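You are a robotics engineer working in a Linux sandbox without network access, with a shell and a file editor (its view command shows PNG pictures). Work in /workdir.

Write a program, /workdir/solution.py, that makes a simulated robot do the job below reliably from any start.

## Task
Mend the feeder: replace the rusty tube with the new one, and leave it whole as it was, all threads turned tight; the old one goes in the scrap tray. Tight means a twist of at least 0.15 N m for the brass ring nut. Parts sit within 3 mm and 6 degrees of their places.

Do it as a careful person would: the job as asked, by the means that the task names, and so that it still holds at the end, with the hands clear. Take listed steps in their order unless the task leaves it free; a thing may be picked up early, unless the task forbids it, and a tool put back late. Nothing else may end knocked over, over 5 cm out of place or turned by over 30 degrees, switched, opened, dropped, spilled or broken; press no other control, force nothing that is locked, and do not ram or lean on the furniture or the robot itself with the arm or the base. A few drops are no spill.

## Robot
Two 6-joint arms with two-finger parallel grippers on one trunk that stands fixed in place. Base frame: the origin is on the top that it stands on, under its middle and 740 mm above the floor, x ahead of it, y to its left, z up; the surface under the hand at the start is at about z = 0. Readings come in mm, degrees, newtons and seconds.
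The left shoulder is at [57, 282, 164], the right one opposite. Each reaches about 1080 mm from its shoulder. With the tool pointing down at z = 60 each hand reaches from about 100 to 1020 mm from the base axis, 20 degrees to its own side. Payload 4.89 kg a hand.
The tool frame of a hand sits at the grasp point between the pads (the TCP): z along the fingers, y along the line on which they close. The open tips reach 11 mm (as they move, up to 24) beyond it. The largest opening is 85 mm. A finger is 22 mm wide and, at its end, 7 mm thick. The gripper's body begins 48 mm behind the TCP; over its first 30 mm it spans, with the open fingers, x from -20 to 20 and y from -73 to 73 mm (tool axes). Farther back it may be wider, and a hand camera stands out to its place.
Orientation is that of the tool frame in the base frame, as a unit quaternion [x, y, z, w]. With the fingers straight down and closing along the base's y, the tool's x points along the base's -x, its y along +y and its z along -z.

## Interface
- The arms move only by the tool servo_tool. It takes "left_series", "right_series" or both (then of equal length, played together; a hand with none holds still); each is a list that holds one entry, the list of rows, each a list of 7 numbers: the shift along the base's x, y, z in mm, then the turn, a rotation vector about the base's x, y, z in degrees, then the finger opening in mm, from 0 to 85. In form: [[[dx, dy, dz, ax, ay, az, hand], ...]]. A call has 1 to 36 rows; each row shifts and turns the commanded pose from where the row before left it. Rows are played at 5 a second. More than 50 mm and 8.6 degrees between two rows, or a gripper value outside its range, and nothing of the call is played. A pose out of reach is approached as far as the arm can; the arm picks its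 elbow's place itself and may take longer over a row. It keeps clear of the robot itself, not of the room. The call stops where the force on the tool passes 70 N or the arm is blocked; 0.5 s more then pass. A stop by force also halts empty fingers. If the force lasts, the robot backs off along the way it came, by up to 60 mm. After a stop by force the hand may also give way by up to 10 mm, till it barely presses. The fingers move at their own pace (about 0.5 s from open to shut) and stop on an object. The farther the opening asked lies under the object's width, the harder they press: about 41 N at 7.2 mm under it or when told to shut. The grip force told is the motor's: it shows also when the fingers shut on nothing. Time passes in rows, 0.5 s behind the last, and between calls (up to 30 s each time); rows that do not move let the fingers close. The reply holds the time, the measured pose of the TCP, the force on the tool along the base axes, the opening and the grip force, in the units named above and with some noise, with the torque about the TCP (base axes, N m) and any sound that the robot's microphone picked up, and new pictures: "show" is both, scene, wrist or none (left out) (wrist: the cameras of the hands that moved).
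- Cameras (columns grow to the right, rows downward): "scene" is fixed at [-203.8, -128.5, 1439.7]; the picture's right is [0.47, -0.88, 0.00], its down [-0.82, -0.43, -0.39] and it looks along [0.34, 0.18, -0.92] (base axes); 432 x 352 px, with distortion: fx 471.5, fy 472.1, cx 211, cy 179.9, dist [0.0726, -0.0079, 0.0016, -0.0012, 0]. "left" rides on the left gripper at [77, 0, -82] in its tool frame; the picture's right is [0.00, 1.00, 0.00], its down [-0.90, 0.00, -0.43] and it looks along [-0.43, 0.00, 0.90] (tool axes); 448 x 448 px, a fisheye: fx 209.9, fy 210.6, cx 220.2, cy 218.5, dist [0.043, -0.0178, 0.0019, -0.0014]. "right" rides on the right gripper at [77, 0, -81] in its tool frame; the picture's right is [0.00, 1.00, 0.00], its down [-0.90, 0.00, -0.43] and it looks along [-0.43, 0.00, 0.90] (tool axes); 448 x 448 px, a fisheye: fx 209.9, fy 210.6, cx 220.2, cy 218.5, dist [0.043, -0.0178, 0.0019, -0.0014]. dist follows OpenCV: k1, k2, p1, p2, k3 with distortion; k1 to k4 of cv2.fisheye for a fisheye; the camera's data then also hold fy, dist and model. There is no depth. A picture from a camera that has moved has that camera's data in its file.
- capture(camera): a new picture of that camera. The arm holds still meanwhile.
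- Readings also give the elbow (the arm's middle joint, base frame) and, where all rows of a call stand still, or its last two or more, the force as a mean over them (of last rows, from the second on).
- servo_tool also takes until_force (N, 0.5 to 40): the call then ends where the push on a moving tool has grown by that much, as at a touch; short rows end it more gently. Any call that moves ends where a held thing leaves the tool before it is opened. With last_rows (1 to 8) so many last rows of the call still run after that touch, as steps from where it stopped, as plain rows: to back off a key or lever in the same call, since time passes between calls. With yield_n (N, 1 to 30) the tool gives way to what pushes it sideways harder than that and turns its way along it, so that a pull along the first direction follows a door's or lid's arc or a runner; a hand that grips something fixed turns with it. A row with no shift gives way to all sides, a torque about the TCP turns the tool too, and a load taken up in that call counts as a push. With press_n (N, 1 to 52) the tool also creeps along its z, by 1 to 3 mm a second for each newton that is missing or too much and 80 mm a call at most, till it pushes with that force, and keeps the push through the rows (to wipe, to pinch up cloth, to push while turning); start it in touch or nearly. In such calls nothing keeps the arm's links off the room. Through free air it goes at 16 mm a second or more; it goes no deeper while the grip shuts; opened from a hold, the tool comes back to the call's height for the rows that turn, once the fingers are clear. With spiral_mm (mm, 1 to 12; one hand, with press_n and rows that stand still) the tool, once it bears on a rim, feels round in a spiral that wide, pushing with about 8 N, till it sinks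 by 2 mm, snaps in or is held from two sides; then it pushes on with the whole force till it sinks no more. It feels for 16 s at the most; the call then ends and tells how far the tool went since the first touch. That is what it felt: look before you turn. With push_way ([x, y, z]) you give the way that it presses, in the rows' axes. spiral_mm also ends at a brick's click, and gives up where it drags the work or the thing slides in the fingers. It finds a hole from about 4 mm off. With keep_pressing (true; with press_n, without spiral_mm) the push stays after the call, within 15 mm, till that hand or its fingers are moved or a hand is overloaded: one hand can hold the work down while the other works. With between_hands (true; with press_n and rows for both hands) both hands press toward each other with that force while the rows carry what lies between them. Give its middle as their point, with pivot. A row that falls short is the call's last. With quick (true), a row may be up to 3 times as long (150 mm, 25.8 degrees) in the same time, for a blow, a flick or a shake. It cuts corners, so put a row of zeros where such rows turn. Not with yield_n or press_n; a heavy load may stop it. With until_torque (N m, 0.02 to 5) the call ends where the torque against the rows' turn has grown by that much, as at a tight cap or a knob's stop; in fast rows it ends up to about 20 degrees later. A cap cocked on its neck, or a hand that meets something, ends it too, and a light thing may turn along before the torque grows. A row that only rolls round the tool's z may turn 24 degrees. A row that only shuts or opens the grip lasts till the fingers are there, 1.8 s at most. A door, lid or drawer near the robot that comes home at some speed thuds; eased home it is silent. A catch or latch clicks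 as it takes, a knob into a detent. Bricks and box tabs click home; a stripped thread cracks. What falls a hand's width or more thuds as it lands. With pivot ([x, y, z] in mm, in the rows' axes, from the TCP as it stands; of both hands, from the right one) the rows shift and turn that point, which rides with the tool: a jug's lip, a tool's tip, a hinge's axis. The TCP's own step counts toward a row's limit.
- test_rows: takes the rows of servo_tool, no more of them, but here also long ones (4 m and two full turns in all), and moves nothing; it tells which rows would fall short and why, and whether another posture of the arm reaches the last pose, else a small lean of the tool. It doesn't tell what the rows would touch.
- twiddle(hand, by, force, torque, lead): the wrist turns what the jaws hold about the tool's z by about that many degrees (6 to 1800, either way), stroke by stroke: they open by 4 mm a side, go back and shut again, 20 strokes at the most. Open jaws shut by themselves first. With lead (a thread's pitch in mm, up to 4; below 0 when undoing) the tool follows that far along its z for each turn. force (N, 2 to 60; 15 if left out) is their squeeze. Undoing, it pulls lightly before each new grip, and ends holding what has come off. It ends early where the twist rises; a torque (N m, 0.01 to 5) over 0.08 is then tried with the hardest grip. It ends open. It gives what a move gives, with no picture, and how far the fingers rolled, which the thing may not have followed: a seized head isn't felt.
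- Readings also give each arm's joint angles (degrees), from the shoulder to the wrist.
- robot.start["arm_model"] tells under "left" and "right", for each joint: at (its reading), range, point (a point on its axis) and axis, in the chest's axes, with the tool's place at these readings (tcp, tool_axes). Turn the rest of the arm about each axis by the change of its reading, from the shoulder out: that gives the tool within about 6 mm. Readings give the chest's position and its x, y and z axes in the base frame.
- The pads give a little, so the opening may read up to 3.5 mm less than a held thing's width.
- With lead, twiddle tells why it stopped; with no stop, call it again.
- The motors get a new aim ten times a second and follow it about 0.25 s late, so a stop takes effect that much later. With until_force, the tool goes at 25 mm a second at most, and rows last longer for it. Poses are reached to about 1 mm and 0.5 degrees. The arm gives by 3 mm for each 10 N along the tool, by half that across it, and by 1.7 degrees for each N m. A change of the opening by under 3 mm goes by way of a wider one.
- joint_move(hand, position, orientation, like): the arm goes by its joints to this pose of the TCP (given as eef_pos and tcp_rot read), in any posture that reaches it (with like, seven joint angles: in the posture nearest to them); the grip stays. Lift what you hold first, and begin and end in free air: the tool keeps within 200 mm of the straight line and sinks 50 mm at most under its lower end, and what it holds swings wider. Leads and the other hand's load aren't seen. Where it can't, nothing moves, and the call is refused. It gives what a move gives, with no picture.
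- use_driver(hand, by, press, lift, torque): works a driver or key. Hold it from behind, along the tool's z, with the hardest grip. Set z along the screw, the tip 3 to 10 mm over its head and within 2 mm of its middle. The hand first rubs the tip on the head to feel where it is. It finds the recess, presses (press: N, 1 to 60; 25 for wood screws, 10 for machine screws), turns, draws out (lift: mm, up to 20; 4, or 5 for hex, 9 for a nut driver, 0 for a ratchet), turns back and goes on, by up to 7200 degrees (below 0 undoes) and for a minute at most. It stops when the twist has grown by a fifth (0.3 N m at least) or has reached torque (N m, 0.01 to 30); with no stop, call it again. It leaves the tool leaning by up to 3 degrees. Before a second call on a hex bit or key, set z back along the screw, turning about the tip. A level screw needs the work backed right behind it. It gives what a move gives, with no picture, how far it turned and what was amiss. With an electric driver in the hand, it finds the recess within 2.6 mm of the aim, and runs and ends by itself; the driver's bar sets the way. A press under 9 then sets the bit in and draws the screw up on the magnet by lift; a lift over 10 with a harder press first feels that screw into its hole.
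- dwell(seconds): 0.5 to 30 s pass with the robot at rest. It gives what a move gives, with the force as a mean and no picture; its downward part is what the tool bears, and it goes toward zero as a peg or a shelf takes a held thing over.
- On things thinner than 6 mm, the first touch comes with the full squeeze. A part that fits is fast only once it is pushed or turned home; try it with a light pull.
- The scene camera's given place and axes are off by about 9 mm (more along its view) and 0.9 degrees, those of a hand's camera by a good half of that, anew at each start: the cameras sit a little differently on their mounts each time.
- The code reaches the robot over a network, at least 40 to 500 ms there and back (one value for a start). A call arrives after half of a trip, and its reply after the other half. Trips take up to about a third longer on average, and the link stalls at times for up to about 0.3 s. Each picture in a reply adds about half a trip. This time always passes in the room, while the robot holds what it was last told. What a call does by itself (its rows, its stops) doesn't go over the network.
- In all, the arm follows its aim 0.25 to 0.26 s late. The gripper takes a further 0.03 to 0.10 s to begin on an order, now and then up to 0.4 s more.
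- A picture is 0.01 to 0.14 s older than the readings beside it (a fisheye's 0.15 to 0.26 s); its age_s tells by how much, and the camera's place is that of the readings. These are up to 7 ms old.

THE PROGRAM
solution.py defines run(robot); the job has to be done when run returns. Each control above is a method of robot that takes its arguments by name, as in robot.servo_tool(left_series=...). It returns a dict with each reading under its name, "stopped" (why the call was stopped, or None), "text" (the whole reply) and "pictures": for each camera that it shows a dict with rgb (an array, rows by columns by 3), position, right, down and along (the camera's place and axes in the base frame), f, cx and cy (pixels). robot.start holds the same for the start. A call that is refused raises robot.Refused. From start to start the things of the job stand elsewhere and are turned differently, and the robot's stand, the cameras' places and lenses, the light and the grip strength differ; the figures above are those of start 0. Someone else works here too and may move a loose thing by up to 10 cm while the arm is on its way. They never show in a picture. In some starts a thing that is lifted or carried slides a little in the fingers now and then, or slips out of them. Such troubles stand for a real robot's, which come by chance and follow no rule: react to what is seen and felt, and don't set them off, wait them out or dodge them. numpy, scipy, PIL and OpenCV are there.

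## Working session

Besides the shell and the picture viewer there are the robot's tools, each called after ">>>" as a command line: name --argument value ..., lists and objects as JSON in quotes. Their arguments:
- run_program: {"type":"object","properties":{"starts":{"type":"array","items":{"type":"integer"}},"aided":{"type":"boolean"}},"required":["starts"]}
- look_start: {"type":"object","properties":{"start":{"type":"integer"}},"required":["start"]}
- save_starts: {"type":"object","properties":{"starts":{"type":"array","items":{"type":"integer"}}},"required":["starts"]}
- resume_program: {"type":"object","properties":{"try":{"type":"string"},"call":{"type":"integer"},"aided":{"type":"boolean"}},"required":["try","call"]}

Start 0 reads:
time: 0.0
left_eef_pos: [489.1, 275.1, 406.4]
left_tcp_rot: [0.0, 1.0, 0.0, 0.0]
left_contact_force: [-0.3, -0.2, 1.3]
left_wrist_torque: [0.03, 0.03, 0.05]
left_finger_gap: 85.2
left_grip_force: 0.1
left_joint angles: [1.4, -7.3, 0.0, 88.1, 80.8, 90.0, 1.4]
left_elbow: [5.1, 415.0, 587.9]
right_eef_pos: [524.5, -199.1, 374.8]
right_tcp_rot: [0.0, 1.0, 0.0, 0.0]
right_contact_force: [0.0, 0.1, 0.6]
right_wrist_torque: [-0.01, -0.01, 0.01]
right_finger_gap: 85.3
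right_grip_force: 0.0
right_joint angles: [10.3, 0.8, 0.0, 85.2, 85.9, 90.0, 10.3]
right_elbow: [64.6, -411.0, 588.7]
chest position: [-0.0, -0.0, 163.9]
chest axes: [[1.0, 0.0, 0.0], [0.0, 1.0, 0.0], [0.0, 0.0, 1.0]]
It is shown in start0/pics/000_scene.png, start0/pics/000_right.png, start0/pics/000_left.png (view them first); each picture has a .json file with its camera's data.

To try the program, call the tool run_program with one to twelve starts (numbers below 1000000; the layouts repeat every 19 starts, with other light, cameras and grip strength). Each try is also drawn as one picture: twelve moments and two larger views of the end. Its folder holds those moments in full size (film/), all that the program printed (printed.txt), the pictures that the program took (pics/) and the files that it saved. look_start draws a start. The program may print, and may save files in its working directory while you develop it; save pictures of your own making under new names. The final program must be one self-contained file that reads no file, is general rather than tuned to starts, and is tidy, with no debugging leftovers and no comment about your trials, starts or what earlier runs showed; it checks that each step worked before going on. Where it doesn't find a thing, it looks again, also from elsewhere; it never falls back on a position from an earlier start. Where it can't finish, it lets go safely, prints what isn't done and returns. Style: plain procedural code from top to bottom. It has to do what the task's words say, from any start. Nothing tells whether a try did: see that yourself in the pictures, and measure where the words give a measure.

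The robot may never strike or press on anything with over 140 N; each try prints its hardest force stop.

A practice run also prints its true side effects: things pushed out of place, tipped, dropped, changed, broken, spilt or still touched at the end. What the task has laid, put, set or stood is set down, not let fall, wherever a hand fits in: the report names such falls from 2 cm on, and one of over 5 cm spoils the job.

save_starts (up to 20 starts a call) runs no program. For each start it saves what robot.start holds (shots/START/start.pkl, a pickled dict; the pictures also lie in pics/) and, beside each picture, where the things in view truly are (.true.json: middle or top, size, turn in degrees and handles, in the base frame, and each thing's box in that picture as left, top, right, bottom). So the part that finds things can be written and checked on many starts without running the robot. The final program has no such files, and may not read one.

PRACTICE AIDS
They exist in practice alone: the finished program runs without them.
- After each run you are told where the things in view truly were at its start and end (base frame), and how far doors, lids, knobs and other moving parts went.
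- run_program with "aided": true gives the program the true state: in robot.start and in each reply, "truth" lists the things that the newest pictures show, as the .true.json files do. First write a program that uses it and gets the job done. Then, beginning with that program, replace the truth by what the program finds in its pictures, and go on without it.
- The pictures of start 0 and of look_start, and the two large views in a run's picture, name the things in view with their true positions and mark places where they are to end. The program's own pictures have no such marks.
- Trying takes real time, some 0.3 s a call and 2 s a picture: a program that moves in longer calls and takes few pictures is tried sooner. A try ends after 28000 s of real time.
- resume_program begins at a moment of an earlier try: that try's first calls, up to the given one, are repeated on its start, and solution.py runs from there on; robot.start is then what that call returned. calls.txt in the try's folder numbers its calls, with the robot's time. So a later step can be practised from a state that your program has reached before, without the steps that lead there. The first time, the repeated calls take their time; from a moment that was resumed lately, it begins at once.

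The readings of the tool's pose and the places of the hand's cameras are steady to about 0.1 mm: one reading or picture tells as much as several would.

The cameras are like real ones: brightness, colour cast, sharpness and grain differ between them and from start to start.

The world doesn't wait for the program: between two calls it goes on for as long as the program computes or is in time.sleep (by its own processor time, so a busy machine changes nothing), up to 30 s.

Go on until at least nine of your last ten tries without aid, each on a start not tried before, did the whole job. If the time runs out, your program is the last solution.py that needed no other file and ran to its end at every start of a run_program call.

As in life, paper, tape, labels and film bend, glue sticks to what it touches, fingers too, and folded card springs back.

```bash
cd /workdir; ls -laR . | head -50; for f in start0/pics/*.json; do echo $f; cat $f; echo; done; nproc; python3 -V; python3 -c "import cv2,scipy,numpy;print(cv2.__version__,scipy.__version__,numpy.__version__)"
```

```text
.:
total 16
drwxr-xr-x  4 agent agent 4096 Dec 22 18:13 .
drwxr-xr-x 22 root  root  4096 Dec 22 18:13 ..
drwxr-xr-x  2 agent agent 4096 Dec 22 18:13 pics
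drwxr-xr-x  3 agent agent 4096 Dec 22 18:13 start0

./pics:
total 8
drwxr-xr-x 2 agent agent 4096 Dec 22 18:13 .
drwxr-xr-x 4 agent agent 4096 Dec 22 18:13 ..

./start0:
total 12
drwxr-xr-x 3 agent agent 4096 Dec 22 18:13 .
drwxr-xr-x 4 agent agent 4096 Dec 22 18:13 ..
drwxr-xr-x 2 agent agent 4096 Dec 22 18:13 pics

./start0/pics:
total 740
drwxr-xr-x 2 agent agent   4096 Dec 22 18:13 .
drwxr-xr-x 3 agent agent   4096 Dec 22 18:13 ..
-rw-r--r-- 1 agent agent    269 Jan  1  1970 000_left.json
-rw-r--r-- 1 agent agent 268188 Jan  1  1970 000_left.png
-rw-r--r-- 1 agent agent    270 Jan  1  1970 000_right.json
-rw-r--r-- 1 agent agent 233705 Jan  1  1970 000_right.png
-rw-r--r-- 1 agent agent    276 Jan  1  1970 000_scene.json
-rw-r--r-- 1 agent agent 227039 Jan  1  1970 000_scene.png
start0/pics/000_left.json
{"position": [411.4, 275.8, 488.8], "right": [-0.0016, 1.0, -0.001], "down": [0.9026, 0.0019, 0.4304], "along": [0.4304, -0.0002, -0.9026], "f": 209.9, "cx": 220.2, "cy": 218.5, "fy": 210.6, "dist": [0.043, -0.0178, 0.0019, -0.0014], "model": "fisheye", "age_s": 0.223}
start0/pics/000_right.json
{"position": [447.7, -199.7, 455.1], "right": [-0.0016, 1.0, -0.0005], "down": [0.9024, 0.0017, 0.4309], "along": [0.4309, 0.0003, -0.9024], "f": 209.9, "cx": 220.2, "cy": 218.5, "fy": 210.6, "dist": [0.043, -0.0178, 0.0019, -0.0014], "model": "fisheye", "age_s": 0.253}
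start0/pics/000_scene.json
{"position": [-203.8, -128.5, 1439.7], "right": [0.4673, -0.8841, 0.0], "down": [-0.8155, -0.431, -0.3862], "along": [0.3415, 0.1805, -0.9224], "f": 471.5, "cx": 211.0, "cy": 179.9, "fy": 472.1, "dist": [0.0726, -0.0079, 0.0016, -0.0012, 0], "model": "radial", "age_s": 0.081}
2
Python 3.13.15
4.12.0 1.16.1 2.3.5
```

View /workdir/start0/pics/000_scene.png

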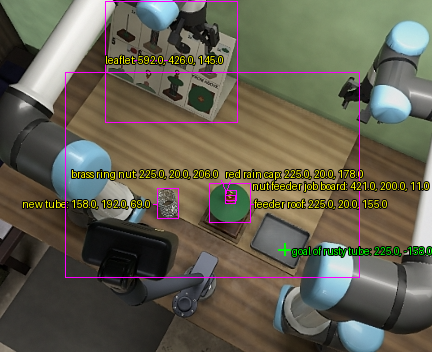

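View /workdir/start0/pics/000_right.png

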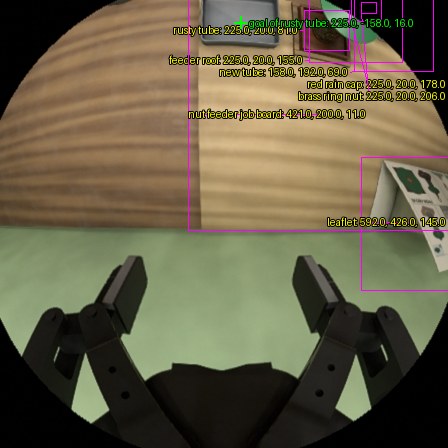

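View /workdir/start0/pics/000_left.png

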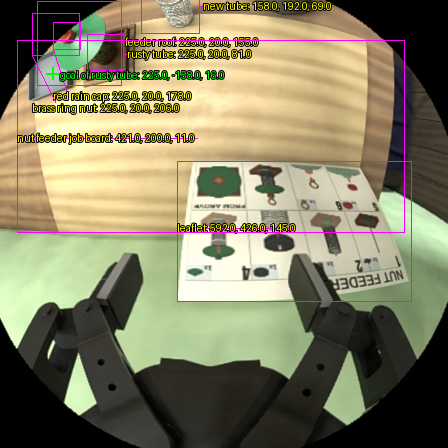

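>>> save_starts --starts '[0,1,2,3,4,5,6,7,8,9,10,11,12,13,14,15,16,17,18]'

```text
shots/0: start.pkl, pics/000_scene.true.json, pics/000_right.true.json, pics/000_left.true.json
shots/1: start.pkl, pics/000_scene.true.json, pics/000_right.true.json, pics/000_left.true.json
shots/2: start.pkl, pics/000_scene.true.json, pics/000_right.true.json, pics/000_left.true.json
shots/3: start.pkl, pics/000_scene.true.json, pics/000_right.true.json, pics/000_left.true.json
shots/4: start.pkl, pics/000_scene.true.json, pics/000_right.true.json, pics/000_left.true.json
shots/5: start.pkl, pics/000_scene.true.json, pics/000_right.true.json, pics/000_left.true.json
shots/6: start.pkl, pics/000_scene.true.json, pics/000_right.true.json, pics/000_left.true.json
shots/7: start.pkl, pics/000_scene.true.json, pics/000_right.true.json, pics/000_left.true.json
shots/8: start.pkl, pics/000_scene.true.json, pics/000_right.true.json, pics/000_left.true.json
shots/9: start.pkl, pics/000_scene.true.json, pics/000_right.true.json, pics/000_left.true.json
shots/10: start.pkl, pics/000_scene.true.json, pics/000_right.true.json, pics/000_left.true.json
shots/11: start.pkl, pics/000_scene.true.json, pics/000_right.true.json, pics/000_left.true.json
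shots/12: start.pkl, pics/000_scene.true.json, pics/000_right.true.json, pics/000_left.true.json
shots/13: start.pkl, pics/000_scene.true.json, pics/000_right.true.json, pics/000_left.true.json
shots/14: start.pkl, pics/000_scene.true.json, pics/000_right.true.json, pics/000_left.true.json
shots/15: start.pkl, pics/000_scene.true.json, pics/000_right.true.json, pics/000_left.true.json
shots/16: start.pkl, pics/000_scene.true.json, pics/000_right.true.json, pics/000_left.true.json
shots/17: start.pkl, pics/000_scene.true.json, pics/000_right.true.json, pics/000_left.true.json
shots/18: start.pkl, pics/000_scene.true.json, pics/000_right.true.json, pics/000_left.true.json
```

```bash
cd /workdir; ls shots/0 shots/0/pics; cat shots/0/pics/000_scene.true.json; echo; cat shots/0/pics/000_left.true.json; python3 -c "
import pickle
s=pickle.load(open('shots/0/start.pkl','rb'))
for k,v in s.items():
    if k=='pictures':
        for c,p in v.items(): print(c,{a:(b if a!='rgb' else b.shape) for a,b in p.items()})
    else: print(k,':',v)
"
```

```text
shots/0:
pics
start.pkl

shots/0/pics:
000_left.json
000_left.png
000_left.true.json
000_right.json
000_right.png
000_right.true.json
000_scene.json
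000_scene.png
000_scene.true.json
{"time_s": 0.0, "things": [{"name": "new tube", "centre": [158.0, 192.0, 69.0], "size": [56.0, 55.0, 114.0], "yaw": -54.0, "tilt": 0, "foot_top_z": [12.0, 126.0], "box": [157, 188, 178, 218]}, {"name": "feeder roof", "centre": [225.0, 20.0, 155.0], "size": [120.0, 117.0, 34.0], "yaw": -90.0, "tilt": 0, "foot_top_z": [138.0, 172.0], "box": [209, 183, 250, 222]}, {"name": "red rain cap", "centre": [225.0, 20.0, 178.0], "size": [28.0, 27.0, 12.0], "yaw": -90.0, "tilt": 0, "foot_top_z": [172.0, 184.0], "box": [225, 195, 235, 203]}, {"name": "brass ring nut", "centre": [225.0, 20.0, 206.0], "size": [36.0, 18.0, 45.0], "yaw": -90.0, "tilt": 0, "foot_top_z": [184.0, 229.0], "box": [225, 190, 236, 200]}, {"name": "rusty tube", "centre": [225.0, 20.0, 81.0], "size": [56.0, 55.0, 114.0], "yaw": -90.0, "tilt": 0, "foot_top_z": [24.0, 138.0]}, {"name": "scrap tray", "top": [225.0, -158.0, 16.0], "size": [144.0, 114.0], "yaw": -90.0}, {"name": "leaflet", "centre": [592.0, 426.0, 145.0], "size": [420.0, 193.0, 265.0], "yaw": -90.0, "tilt": 0, "foot_top_z": [12.0, 277.0], "box": [105, 1, 237, 122]}, {"name": "nut feeder job board", "centre": [421.0, 200.0, 11.0], "size": [880.0, 540.0, 21.0], "yaw": -90.0, "tilt": 0, "foot_top_z": [0.0, 21.0], "box": [65, 72, 359, 277]}]}
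{"time_s": 0.0, "things": [{"name": "new tube", "centre": [158.0, 192.0, 69.0], "size": [56.0, 55.0, 114.0], "yaw": -54.0, "tilt": 0, "foot_top_z": [12.0, 126.0], "box": [141, -21, 199, 33]}, {"name": "feeder roof", "centre": [225.0, 20.0, 155.0], "size": [120.0, 117.0, 34.0], "yaw": -90.0, "tilt": 0, "foot_top_z": [138.0, 172.0], "box": [37, 1, 121, 85]}, {"name": "red rain cap", "centre": [225.0, 20.0, 178.0], "size": [28.0, 27.0, 12.0], "yaw": -90.0, "tilt": 0, "foot_top_z": [172.0, 184.0], "box": [53, 22, 80, 49]}, {"name": "brass ring nut", "centre": [225.0, 20.0, 206.0], "size": [36.0, 18.0, 45.0], "yaw": -90.0, "tilt": 0, "foot_top_z": [184.0, 229.0], "box": [32, 13, 79, 55]}, {"name": "rusty tube", "centre": [225.0, 20.0, 81.0], "size": [56.0, 55.0, 114.0], "yaw": -90.0, "tilt": 0, "foot_top_z": [24.0, 138.0], "box": [87, 34, 123, 70]}, {"name": "scrap tray", "top": [225.0, -158.0, 16.0], "size": [144.0, 114.0], "yaw": -90.0}, {"name": "leaflet", "centre": [592.0, 426.0, 145.0], "size": [420.0, 193.0, 265.0], "yaw": -90.0, "tilt": 0, "foot_top_z": [12.0, 277.0], "box": [177, 161, 411, 301]}, {"name": "nut feeder job board", "centre": [421.0, 200.0, 11.0], "size": [880.0, 540.0, 21.0], "yaw": -90.0, "tilt": 0, "foot_top_z": [0.0, 21.0], "box": [17, 40, 404, 232]}]}stopped : None
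text : time: 0.0
left_eef_pos: [489.1, 275.1, 406.4]
left_tcp_rot: [0.0, 1.0, 0.0, 0.0]
left_contact_force: [-0.3, -0.2, 1.3]
left_wrist_torque: [0.03, 0.03, 0.05]
left_finger_gap: 85.2
left_grip_force: 0.1
left_joint angles: [1.4, -7.3, 0.0, 88.1, 80.8, 90.0, 1.4]
left_elbow: [5.1, 415.0, 587.9]
right_eef_pos: [524.5, -199.1, 374.8]
right_tcp_rot: [0.0, 1.0, 0.0, 0.0]
right_contact_force: [0.0, 0.1, 0.6]
right_wrist_torque: [-0.01, -0.01, 0.01]
right_finger_gap: 85.3
right_grip_force: 0.0
right_joint angles: [10.3, 0.8, 0.0, 85.2, 85.9, 90.0, 10.3]
right_elbow: [64.6, -411.0, 588.7]
chest position: [-0.0, -0.0, 163.9]
chest axes: [[1.0, 0.0, 0.0], [0.0, 1.0, 0.0], [0.0, 0.0, 1.0]]
time : 0.0
left_eef_pos : [489.1, 275.1, 406.4]
left_tcp_rot : [0.0, 1.0, 0.0, 0.0]
left_contact_force : [-0.3, -0.2, 1.3]
left_wrist_torque : [0.03, 0.03, 0.05]
left_finger_gap : 85.2
left_grip_force : 0.1
left_joint angles : [1.4, -7.3, 0.0, 88.1, 80.8, 90.0, 1.4]
left_elbow : [5.1, 415.0, 587.9]
right_eef_pos : [524.5, -199.1, 374.8]
right_tcp_rot : [0.0, 1.0, 0.0, 0.0]
right_contact_force : [0.0, 0.1, 0.6]
right_wrist_torque : [-0.01, -0.01, 0.01]
right_finger_gap : 85.3
right_grip_force : 0.0
right_joint angles : [10.3, 0.8, 0.0, 85.2, 85.9, 90.0, 10.3]
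right_elbow : [64.6, -411.0, 588.7]
chest position : [-0.0, -0.0, 163.9]
chest axes : [[1.0, 0.0, 0.0], [0.0, 1.0, 0.0], [0.0, 0.0, 1.0]]
scene {'position': array([-203.8, -128.5, 1439.7]), 'right': array([ 0.4673, -0.8841,  0.    ]), 'down': array([-0.8155, -0.431 , -0.3862]), 'along': array([ 0.3415,  0.1805, -0.9224]), 'f': 471.5, 'cx': 211.0, 'cy': 179.9, 'fy': 472.1, 'dist': array([ 0.0726, -0.0079,  0.0016, -0.0012,  0.    ]), 'model': 'radial', 'age_s': 0.081, 'rgb': (352, 432, 3)}
right {'position': array([ 447.7, -199.7,  455.1]), 'right': array([-1.6e-03,  1.0e+00, -5.0e-04]), 'down': array([0.9024, 0.0017, 0.4309]), 'along': array([ 4.309e-01,  3.000e-04, -9.024e-01]), 'f': 209.9, 'cx': 220.2, 'cy': 218.5, 'fy': 210.6, 'dist': array([ 0.043 , -0.0178,  0.0019, -0.0014]), 'model': 'fisheye', 'age_s': 0.253, 'rgb': (448, 448, 3)}
left {'position': array([411.4, 275.8, 488.8]), 'right': array([-0.0016,  1.    , -0.001 ]), 'down': array([0.9026, 0.0019, 0.4304]), 'along': array([ 4.304e-01, -2.000e-04, -9.026e-01]), 'f': 209.9, 'cx': 220.2, 'cy': 218.5, 'fy': 210.6, 'dist': array([ 0.043 , -0.0178,  0.0019, -0.0014]), 'model': 'fisheye', 'age_s': 0.223, 'rgb': (448, 448, 3)}
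arm_model : {'left': {'at': [1.44, -7.35, 0.0, 88.11, 80.75, 89.99, 1.44], 'range': [[-170.0, 170.0], [-95.0, 112.0], [0.0, 0.0], [2.0, 164.0], [-66.0, 273.0], [-170.0, 170.0], [-175.0, 175.0]], 'point': [[60.0, 420.0, 0.0], [56.5, 282.0, 0.0], [56.5, 282.0, 0.0], [5.5, 414.4, 421.5], [392.3, 404.6, 484.5], [389.1, 277.7, 484.5], [489.0, 275.1, 384.5]], 'axis': [[0.0, 0.0, -1.0], [0.0252, 0.9997, 0.0], [0.0, 0.0, 0.0], [0.0252, 0.9997, 0.0], [-0.0252, -0.9997, 0.0], [0.9997, -0.0252, -0.0001], [0.0001, 0.0001, 1.0]], 'slides': [False, False, False, False, False, False, False], 'tcp': [489.0, 275.1, 242.4], 'tool_axes': [[-1.0, 0.0, 0.0001], [0.0, 1.0, -0.0001], [-0.0001, -0.0001, -1.0]]}, 'right': {'at': [10.33, 0.75, 0.0, 85.18, 85.94, 90.0, 10.33], 'range': [[-170.0, 170.0], [-95.0, 112.0], [0.0, 0.0], [2.0, 164.0], [-66.0, 273.0], [-170.0, 170.0], [-175.0, 175.0]], 'point': [[60.0, -420.0, 0.0], [35.3, -284.2, 0.0], [35.3, -284.2, 0.0], [64.2, -412.1, 425.0], [448.9, -342.0, 452.8], [426.1, -217.1, 452.8], [524.5, -199.1, 352.8]], 'axis': [[0.0, 0.0, 1.0], [-0.1793, 0.9838, 0.0], [0.0, 0.0, 0.0], [-0.1793, 0.9838, 0.0], [0.1793, -0.9838, 0.0], [-0.9838, -0.1793, -0.0002], [0.0002, 0.0001, -1.0]], 'slides': [False, False, False, False, False, False, False], 'tcp': [524.6, -199.1, 210.8], 'tool_axes': [[-1.0, 0.0, -0.0002], [0.0, 1.0, 0.0001], [0.0002, 0.0001, -1.0]]}}
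```

```bash
cd /workdir; mkdir -p dev; cat > dev/mont.py <<'E'
import cv2,numpy as np,sys
def mont(ims,cols,out):
    h=max(i.shape[0] for i in ims);w=max(i.shape[1] for i in ims)
    rows=(len(ims)+cols-1)//cols
    M=np.zeros((rows*h,cols*w,3),np.uint8)
    for k,i in enumerate(ims):
        M[k//cols*h:k//cols*h+i.shape[0],k%cols*w:k%cols*w+i.shape[1]]=i
    cv2.imwrite(out,M)
if __name__=='__main__':
    out=sys.argv[1];cols=int(sys.argv[2]);sc=float(sys.argv[3])
    ims=[]
    for f in sys.argv[4:]:
        i=cv2.imread(f); i=cv2.resize(i,None,fx=sc,fy=sc,interpolation=cv2.INTER_CUBIC)
        cv2.putText(i,f[-34:],(2,12),0,0.4,(0,255,255),1); ims.append(i)
    mont(ims,cols,out)
E
python3 dev/mont.py dev/m.png 4 1 $(for i in 0 1 2 3 4 5 6 7 8 9 10 11; do echo shots/$i/pics/000_scene.png; done);python3 dev/mont.py dev/m2.png 4 1 $(for i in 12 13 14 15 16 17 18; do echo shots/$i/pics/000_scene.png; done)
```

```text
(no output)
```

View /workdir/dev/m.png

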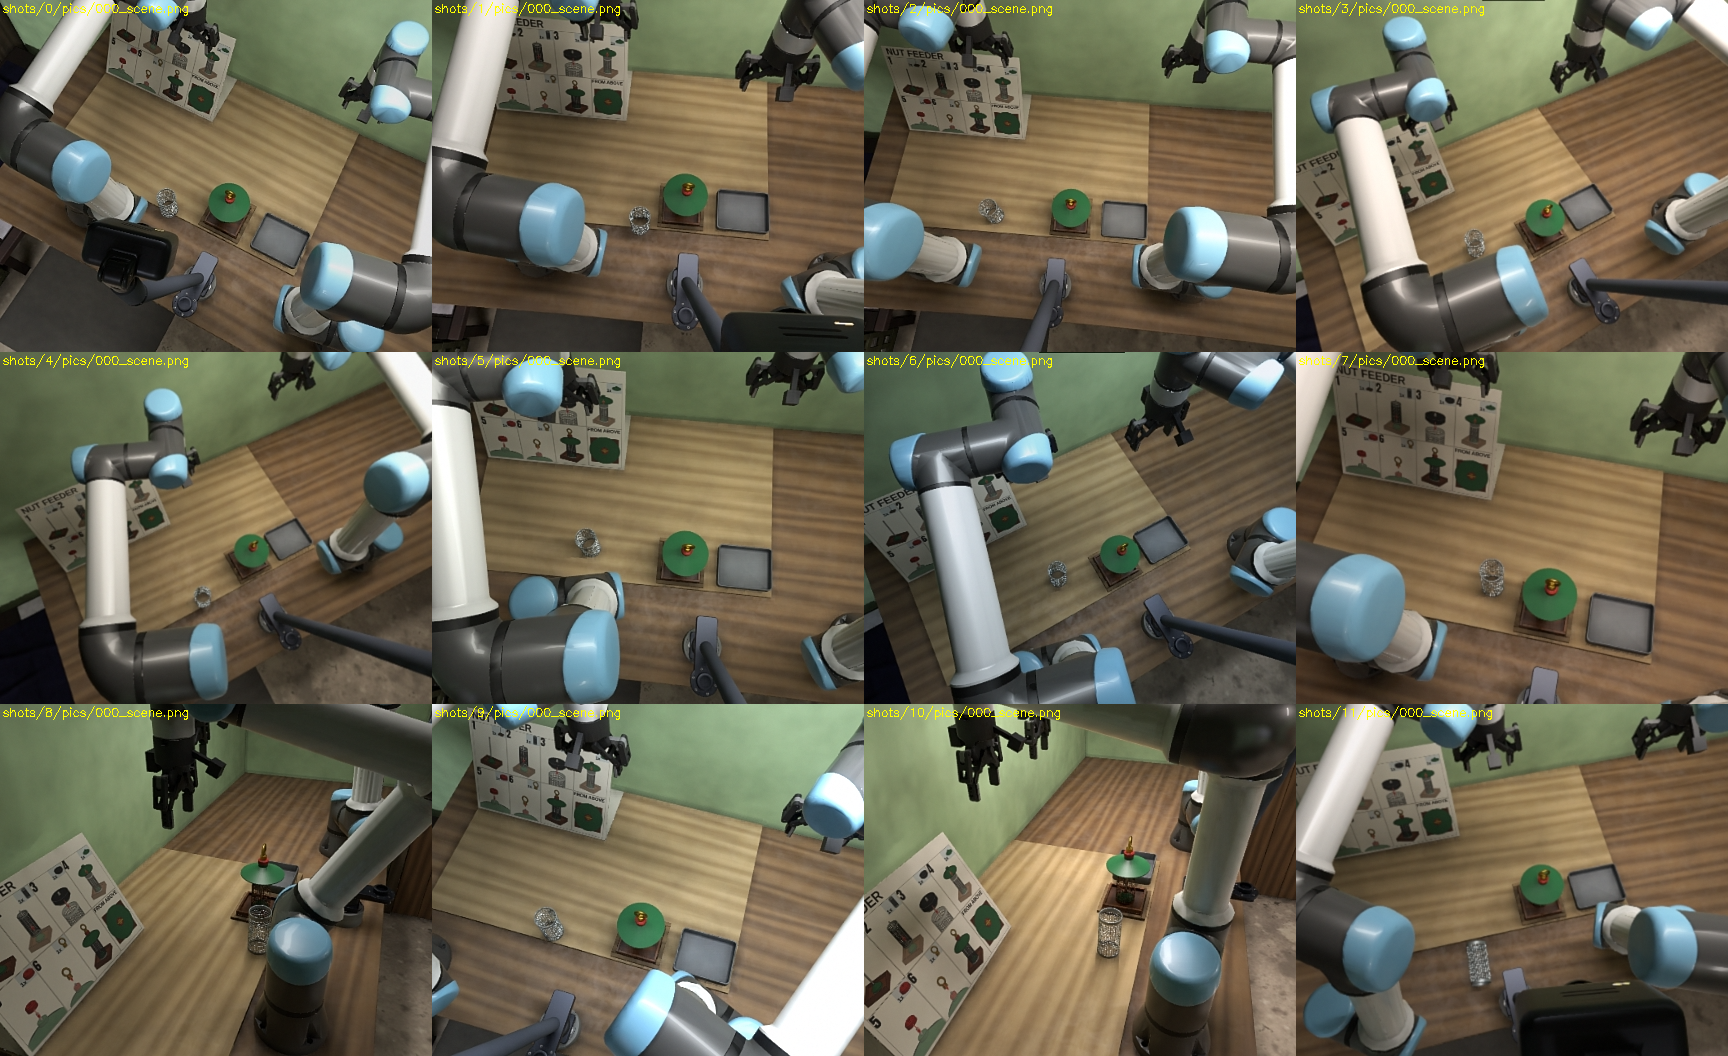

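View /workdir/dev/m2.png

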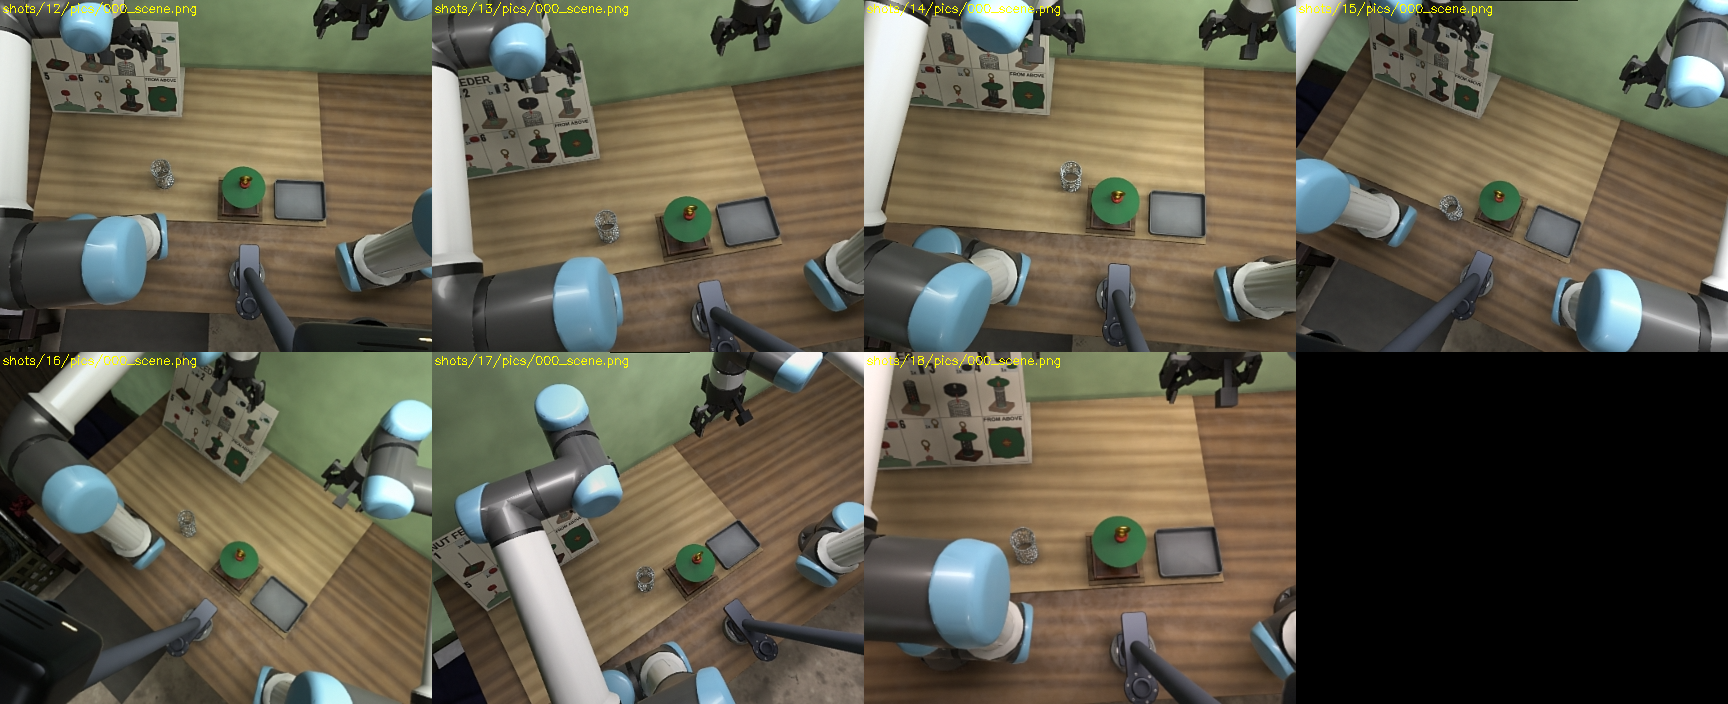

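```bash
cd /workdir; python3 -c "
import json,pickle
for i in range(19):
    T={}
    for c in ['scene','left','right']:
        for t in json.load(open(f'shots/{i}/pics/000_{c}.true.json'))['things']: T[t['name']]=t
    s=pickle.load(open(f'shots/{i}/start.pkl','rb'))
    print(i, 'L',s['left_eef_pos'],'R',s['right_eef_pos'],'cam',s['pictures']['scene']['position'], s['pictures']['scene']['f'], s['pictures']['left']['f'],s['pictures']['left'].get('model'),s['pictures']['left']['rgb'].shape, s['chest position'])
    for n,t in T.items():
        if n in ('red rain cap','rusty tube'): continue
        print('    ',n,t.get('centre',t.get('top')),t['size'],t['yaw'],t.get('tilt'),t.get('foot_top_z'))
"
```

```text
0 L [489.1, 275.1, 406.4] R [524.5, -199.1, 374.8] cam [-203.8 -128.5 1439.7] 471.5 209.9 fisheye (448, 448, 3) [-0.0, -0.0, 163.9]
     new tube [158.0, 192.0, 69.0] [56.0, 55.0, 114.0] -54.0 0 [12.0, 126.0]
     feeder roof [225.0, 20.0, 155.0] [120.0, 117.0, 34.0] -90.0 0 [138.0, 172.0]
     brass ring nut [225.0, 20.0, 206.0] [36.0, 18.0, 45.0] -90.0 0 [184.0, 229.0]
     scrap tray [225.0, -158.0, 16.0] [144.0, 114.0] -90.0 None None
     leaflet [592.0, 426.0, 145.0] [420.0, 193.0, 265.0] -90.0 0 [12.0, 277.0]
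     nut feeder job board [421.0, 200.0, 11.0] [880.0, 540.0, 21.0] -90.0 0 [0.0, 21.0]
1 L [503.6, 247.6, 412.3] R [373.8, -105.7, 447.9] cam [-101.    96.5 1149.1] 389.7 209.9 fisheye (448, 448, 3) [-0.1, -0.2, 164.1]
     new tube [156.0, 138.0, 69.0] [56.0, 55.0, 114.0] -129.0 0 [12.0, 126.0]
     feeder roof [225.0, 20.0, 155.0] [120.0, 117.0, 34.0] -90.0 0 [138.0, 172.0]
     brass ring nut [225.0, 20.0, 206.0] [36.0, 18.0, 45.0] -90.0 0 [184.0, 229.0]
     scrap tray [225.0, -158.0, 16.0] [144.0, 114.0] -90.0 None None
     leaflet [592.0, 426.0, 145.0] [420.0, 193.0, 265.0] -90.0 0 [12.0, 277.0]
     nut feeder job board [421.0, 200.0, 11.0] [880.0, 540.0, 21.0] -90.0 0 [0.0, 21.0]
2 L [520.6, 209.3, 417.9] R [560.9, -310.8, 369.5] cam [ -24.9  -60.  1148.8] 333.6 209.9 fisheye (448, 448, 3) [-0.1, -0.2, 164.2]
     new tube [207.0, 227.0, 69.0] [56.0, 55.0, 114.0] 70.0 0 [12.0, 126.0]
     feeder roof [225.0, -30.0, 155.0] [120.0, 117.0, 34.0] -90.0 0 [138.0, 172.0]
     brass ring nut [225.0, -30.0, 206.0] [36.0, 18.0, 45.0] -90.0 0 [184.0, 229.0]
     scrap tray [225.0, -208.0, 16.0] [144.0, 114.0] -90.0 None None
     leaflet [592.0, 376.0, 145.0] [420.0, 193.0, 265.0] -90.0 0 [12.0, 277.0]
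     nut feeder job board [421.0, 150.0, 11.0] [880.0, 540.0, 21.0] -90.0 0 [0.0, 21.0]
3 L [513.6, 225.9, 387.9] R [445.4, -165.3, 419.8] cam [ -50.2  328.6 1120.7] 343.1 209.9 fisheye (448, 448, 3) [0.0, 0.1, 164.0]
     new tube [272.0, 240.0, 69.0] [56.0, 55.0, 114.0] -30.0 0 [12.0, 126.0]
     feeder roof [225.0, 20.0, 155.0] [120.0, 117.0, 34.0] -90.0 0 [138.0, 172.0]
     brass ring nut [225.0, 20.0, 206.0] [36.0, 18.0, 45.0] -90.0 0 [184.0, 229.0]
     scrap tray [225.0, -158.0, 16.0] [144.0, 114.0] -90.0 None None
     leaflet [592.0, 426.0, 145.0] [420.0, 193.0, 265.0] -90.0 0 [12.0, 277.0]
     nut feeder job board [421.0, 200.0, 11.0] [880.0, 540.0, 21.0] -90.0 0 [0.0, 21.0]
4 L [459.6, 119.3, 386.4] R [598.6, -348.6, 363.2] cam [ -13.8  256.8 1187.9] 319.5 209.9 fisheye (448, 448, 3) [0.1, 0.0, 164.2]
     new tube [171.0, 187.0, 69.0] [56.0, 55.0, 114.0] -7.0 0 [12.0, 126.0]
     feeder roof [225.0, -30.0, 155.0] [120.0, 117.0, 34.0] -90.0 0 [138.0, 172.0]
     brass ring nut [225.0, -30.0, 206.0] [36.0, 18.0, 45.0] -90.0 0 [184.0, 229.0]
     scrap tray [225.0, -208.0, 16.0] [144.0, 114.0] -90.0 None None
     nut feeder job board [421.0, 150.0, 11.0] [880.0, 540.0, 21.0] -90.0 0 [0.0, 21.0]
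     leaflet [592.0, 376.0, 145.0] [420.0, 193.0, 265.0] -90.0 0 [12.0, 277.0]
5 L [432.6, 357.4, 435.8] R [555.1, -81.2, 365.4] cam [  -5.9  153.8 1129. ] 389.8 209.9 fisheye (448, 448, 3) [-0.0, -0.1, 164.2]
     new tube [242.0, 335.0, 69.0] [56.0, 55.0, 114.0] -49.0 0 [12.0, 126.0]
     feeder roof [225.0, 70.0, 155.0] [120.0, 117.0, 34.0] -90.0 0 [138.0, 172.0]
     brass ring nut [225.0, 70.0, 206.0] [36.0, 18.0, 45.0] -90.0 0 [184.0, 229.0]
     scrap tray [225.0, -108.0, 16.0] [144.0, 114.0] -90.0 None None
     leaflet [592.0, 476.0, 145.0] [420.0, 193.0, 265.0] -90.0 0 [12.0, 277.0]
     nut feeder job board [421.0, 250.0, 11.0] [880.0, 540.0, 21.0] -90.0 0 [0.0, 21.0]
6 L [435.9, 188.0, 452.9] R [373.3, -107.5, 451.1] cam [  17.8  296.7 1153.9] 347.6 209.9 fisheye (448, 448, 3) [-0.1, 0.0, 163.9]
     new tube [275.0, 209.0, 69.0] [56.0, 55.0, 114.0] -144.0 0 [12.0, 126.0]
     feeder roof [225.0, 20.0, 155.0] [120.0, 117.0, 34.0] -90.0 0 [138.0, 172.0]
     brass ring nut [225.0, 20.0, 206.0] [36.0, 18.0, 45.0] -90.0 0 [184.0, 229.0]
     scrap tray [225.0, -158.0, 16.0] [144.0, 114.0] -90.0 None None
     nut feeder job board [421.0, 200.0, 11.0] [880.0, 540.0, 21.0] -90.0 0 [0.0, 21.0]
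7 L [495.2, 263.9, 435.8] R [456.5, -131.0, 414.8] cam [-110.1   53.2 1113.2] 456.9 209.9 fisheye (448, 448, 3) [0.0, -0.2, 164.1]
     new tube [258.0, 159.0, 69.0] [56.0, 55.0, 114.0] 137.0 0 [12.0, 126.0]
     feeder roof [225.0, 20.0, 155.0] [120.0, 117.0, 34.0] -90.0 0 [138.0, 172.0]
     brass ring nut [225.0, 20.0, 206.0] [36.0, 18.0, 45.0] -90.0 0 [184.0, 229.0]
     scrap tray [225.0, -158.0, 16.0] [144.0, 114.0] -90.0 None None
     leaflet [592.0, 426.0, 145.0] [420.0, 193.0, 265.0] -90.0 0 [12.0, 277.0]
     nut feeder job board [421.0, 200.0, 11.0] [880.0, 540.0, 21.0] -90.0 0 [0.0, 21.0]
8 L [338.4, 332.9, 396.1] R [470.7, -61.7, 396.5] cam [ -10.7 1027.5  708.5] 406.5 209.9 fisheye (448, 448, 3) [0.0, -0.1, 164.0]
     new tube [185.0, 227.0, 69.0] [56.0, 55.0, 114.0] -21.0 0 [12.0, 126.0]
     feeder roof [225.0, 70.0, 155.0] [120.0, 117.0, 34.0] -90.0 0 [138.0, 172.0]
     brass ring nut [225.0, 70.0, 206.0] [36.0, 18.0, 45.0] -90.0 0 [184.0, 229.0]
     scrap tray [225.0, -108.0, 16.0] [144.0, 114.0] -90.0 None None
     nut feeder job board [421.0, 250.0, 11.0] [880.0, 540.0, 21.0] -90.0 0 [0.0, 21.0]
     leaflet [592.0, 476.0, 145.0] [420.0, 193.0, 265.0] -90.0 0 [12.0, 277.0]
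9 L [474.2, 24.4, 452.7] R [442.0, -429.2, 439.2] cam [ -52.2 -234.6 1136.9] 421.5 209.9 fisheye (448, 448, 3) [0.1, 0.0, 163.9]
     new tube [231.0, 111.0, 69.0] [56.0, 55.0, 114.0] 123.0 0 [12.0, 126.0]
     feeder roof [275.0, -130.0, 155.0] [120.0, 117.0, 34.0] -90.0 0 [138.0, 172.0]
     brass ring nut [275.0, -130.0, 206.0] [36.0, 18.0, 45.0] -90.0 0 [184.0, 229.0]
     scrap tray [275.0, -308.0, 16.0] [144.0, 114.0] -90.0 None None
     nut feeder job board [471.0, 50.0, 11.0] [880.0, 540.0, 21.0] -90.0 0 [0.0, 21.0]
10 L [516.0, 220.7, 403.6] R [537.5, -160.9, 371.0] cam [104.9 955.8 730. ] 398.7 209.9 fisheye (448, 448, 3) [0.0, -0.1, 164.0]
     new tube [229.0, 226.0, 69.0] [56.0, 55.0, 114.0] 142.0 0 [12.0, 126.0]
     feeder roof [225.0, 20.0, 155.0] [120.0, 117.0, 34.0] -90.0 0 [138.0, 172.0]
     brass ring nut [225.0, 20.0, 206.0] [36.0, 18.0, 45.0] -90.0 0 [184.0, 229.0]
     scrap tray [225.0, -158.0, 16.0] [144.0, 114.0] -90.0 None None
     leaflet [592.0, 426.0, 145.0] [420.0, 193.0, 265.0] -90.0 0 [12.0, 277.0]
     nut feeder job board [421.0, 200.0, 11.0] [880.0, 540.0, 21.0] -90.0 0 [0.0, 21.0]
11 L [473.5, -33.5, 428.7] R [395.5, -398.2, 464.6] cam [-120.9   60.7 1146.4] 402.1 209.9 fisheye (448, 448, 3) [-0.0, -0.1, 164.0]
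     new tube [124.0, 84.0, 27.0] [56.0, 55.0, 114.0] -93.0 90 [0.0, 55.0]
     feeder roof [275.0, -130.0, 155.0] [120.0, 117.0, 34.0] -90.0 0 [138.0, 172.0]
     brass ring nut [275.0, -130.0, 206.0] [36.0, 18.0, 45.0] -90.0 0 [184.0, 229.0]
     scrap tray [275.0, -308.0, 16.0] [144.0, 114.0] -90.0 None None
     nut feeder job board [471.0, 50.0, 11.0] [880.0, 540.0, 21.0] -90.0 0 [0.0, 21.0]
12 L [458.7, 323.4, 378.8] R [531.0, -181.0, 388.3] cam [ -76.9   93.  1114.1] 369.5 209.9 fisheye (448, 448, 3) [-0.1, 0.1, 163.9]
     new tube [276.0, 255.0, 69.0] [56.0, 55.0, 114.0] -141.0 0 [12.0, 126.0]
     feeder roof [225.0, 20.0, 155.0] [120.0, 117.0, 34.0] -90.0 0 [138.0, 172.0]
     brass ring nut [225.0, 20.0, 206.0] [36.0, 18.0, 45.0] -90.0 0 [184.0, 229.0]
     scrap tray [225.0, -158.0, 16.0] [144.0, 114.0] -90.0 None None
     leaflet [592.0, 426.0, 145.0] [420.0, 193.0, 265.0] -90.0 0 [12.0, 277.0]
     nut feeder job board [421.0, 200.0, 11.0] [880.0, 540.0, 21.0] -90.0 0 [0.0, 21.0]
13 L [481.7, 288.2, 409.9] R [539.7, -153.1, 366.6] cam [ -89.9  187.3 1108.5] 412.1 209.9 fisheye (448, 448, 3) [-0.0, -0.0, 163.9]
     new tube [262.0, 222.0, 69.0] [56.0, 55.0, 114.0] 50.0 0 [12.0, 126.0]
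     feeder roof [225.0, 20.0, 155.0] [120.0, 117.0, 34.0] -90.0 0 [138.0, 172.0]
     brass ring nut [225.0, 20.0, 206.0] [36.0, 18.0, 45.0] -90.0 0 [184.0, 229.0]
     scrap tray [225.0, -158.0, 16.0] [144.0, 114.0] -90.0 None None
     leaflet [592.0, 426.0, 145.0] [420.0, 193.0, 265.0] -90.0 0 [12.0, 277.0]
     nut feeder job board [421.0, 200.0, 11.0] [880.0, 540.0, 21.0] -90.0 0 [0.0, 21.0]
14 L [433.6, 193.3, 468.2] R [529.7, -184.6, 363.9] cam [  -6.   100.  1144.9] 416.5 209.9 fisheye (448, 448, 3) [-0.0, 0.1, 164.0]
     new tube [296.0, 137.0, 69.0] [56.0, 55.0, 114.0] 76.0 0 [12.0, 126.0]
     feeder roof [225.0, 20.0, 155.0] [120.0, 117.0, 34.0] -90.0 0 [138.0, 172.0]
     brass ring nut [225.0, 20.0, 206.0] [36.0, 18.0, 45.0] -90.0 0 [184.0, 229.0]
     scrap tray [225.0, -158.0, 16.0] [144.0, 114.0] -90.0 None None
15 L [499.4, 255.2, 402.8] R [512.8, -227.6, 430.1] cam [ -11.8 -108.2 1142.7] 359.6 209.9 fisheye (448, 448, 3) [-0.1, -0.0, 164.0]
     new tube [160.0, 154.0, 69.0] [56.0, 55.0, 114.0] 95.0 0 [12.0, 126.0]
     feeder roof [225.0, 20.0, 155.0] [120.0, 117.0, 34.0] -90.0 0 [138.0, 172.0]
     brass ring nut [225.0, 20.0, 206.0] [36.0, 18.0, 45.0] -90.0 0 [184.0, 229.0]
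     scrap tray [225.0, -158.0, 16.0] [144.0, 114.0] -90.0 None None
     leaflet [592.0, 426.0, 145.0] [420.0, 193.0, 265.0] -90.0 0 [12.0, 277.0]
     nut feeder job board [421.0, 200.0, 11.0] [880.0, 540.0, 21.0] -90.0 0 [0.0, 21.0]
16 L [490.7, 271.8, 416.9] R [463.7, -102.5, 365.4] cam [ -37.6  -93.9 1108. ] 322.5 209.9 fisheye (448, 448, 3) [0.1, -0.0, 164.1]
     new tube [225.0, 244.0, 69.0] [56.0, 55.0, 114.0] -17.0 0 [12.0, 126.0]
     feeder roof [225.0, 20.0, 155.0] [120.0, 117.0, 34.0] -90.0 0 [138.0, 172.0]
     brass ring nut [225.0, 20.0, 206.0] [36.0, 18.0, 45.0] -90.0 0 [184.0, 229.0]
     scrap tray [225.0, -158.0, 27.0] [150.0, 120.0, 30.0] -90.0 0 [12.0, 42.0]
     leaflet [592.0, 426.0, 145.0] [420.0, 193.0, 265.0] -90.0 0 [12.0, 277.0]
     nut feeder job board [421.0, 200.0, 11.0] [880.0, 540.0, 21.0] -90.0 0 [0.0, 21.0]
     feeder foot [225.0, 20.0, 103.0] [110.0, 110.0, 181.0] -90.0 0 [12.0, 193.0]
17 L [421.9, 217.7, 465.7] R [446.6, -161.6, 426.4] cam [  41.1  319.8 1160. ] 344.9 209.9 fisheye (448, 448, 3) [-0.2, 0.1, 164.1]
     new tube [282.0, 166.0, 69.0] [56.0, 55.0, 114.0] 174.0 0 [12.0, 126.0]
     feeder roof [225.0, 20.0, 155.0] [120.0, 117.0, 34.0] -90.0 0 [138.0, 172.0]
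     brass ring nut [225.0, 20.0, 206.0] [36.0, 18.0, 45.0] -90.0 0 [184.0, 229.0]
     scrap tray [225.0, -158.0, 16.0] [144.0, 114.0] -90.0 None None
18 L [514.2, 224.9, 398.4] R [375.9, -98.0, 445.9] cam [-103.7  143.9 1114.4] 454.1 209.9 fisheye (448, 448, 3) [0.2, -0.1, 164.0]
     new tube [247.0, 235.0, 69.0] [56.0, 55.0, 114.0] -109.0 0 [12.0, 126.0]
     feeder roof [225.0, 20.0, 155.0] [120.0, 117.0, 34.0] -90.0 0 [138.0, 172.0]
     brass ring nut [225.0, 20.0, 206.0] [36.0, 18.0, 45.0] -90.0 0 [184.0, 229.0]
     scrap tray [225.0, -158.0, 16.0] [144.0, 114.0] -90.0 None None
     leaflet [592.0, 426.0, 145.0] [420.0, 193.0, 265.0] -90.0 0 [12.0, 277.0]
     nut feeder job board [421.0, 200.0, 11.0] [880.0, 540.0, 21.0] -90.0 0 [0.0, 21.0]
```

>>> look_start --start 11

```text
time: 0.0
left_eef_pos: [473.5, -33.5, 428.7]
left_tcp_rot: [0.0, 1.0, 0.0, 0.0]
left_contact_force: [0.0, 0.0, 0.2]
left_wrist_torque: [0.03, 0.02, -0.01]
left_finger_gap: 85.2
left_grip_force: 0.2
left_joint angles: [35.0, 16.3, 0.0, 59.1, 75.4, 90.0, 35.0]
left_elbow: [156.5, 347.5, 572.3]
right_eef_pos: [395.5, -398.2, 464.6]
right_tcp_rot: [0.0, 1.0, 0.0, 0.0]
right_contact_force: [-0.6, 0.3, 0.9]
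right_wrist_torque: [-0.04, 0.0, -0.01]
right_finger_gap: 85.4
right_grip_force: 0.1
right_joint angles: [-19.8, -21.4, 0.0, 89.4, 68.0, 90.0, -19.8]
right_elbow: [-84.2, -363.4, 558.2]
chest position: [-0.0, -0.1, 164.0]
chest axes: [[1.0, 0.0, 0.0], [0.0, 1.0, 0.0], [0.0, 0.0, 1.0]]
pictures: runs/002_start11/pics/000_scene.png, runs/002_start11/pics/000_right.png, runs/002_start11/pics/000_left.png
```

```bash
cd /workdir; python3 - <<'E'
import cv2
ims=[]
from dev.mont import mont
a=cv2.imread('shots/8/pics/000_scene.png')[120:260,200:340]; b=cv2.imread('shots/10/pics/000_scene.png')[120:260,200:340]
c=cv2.imread('shots/0/pics/000_left.png')[150:310,170:410]; c=cv2.rotate(c,cv2.ROTATE_180)
d=cv2.imread('shots/7/pics/000_scene.png')[0:160,20:260]
f=lambda i,s:cv2.resize(i,None,fx=s,fy=s,interpolation=cv2.INTER_CUBIC)
mont([f(a,5),f(b,5),f(c,3.6),f(d,3.6)],2,'dev/m.png')
E
```

```text
(no output)
```

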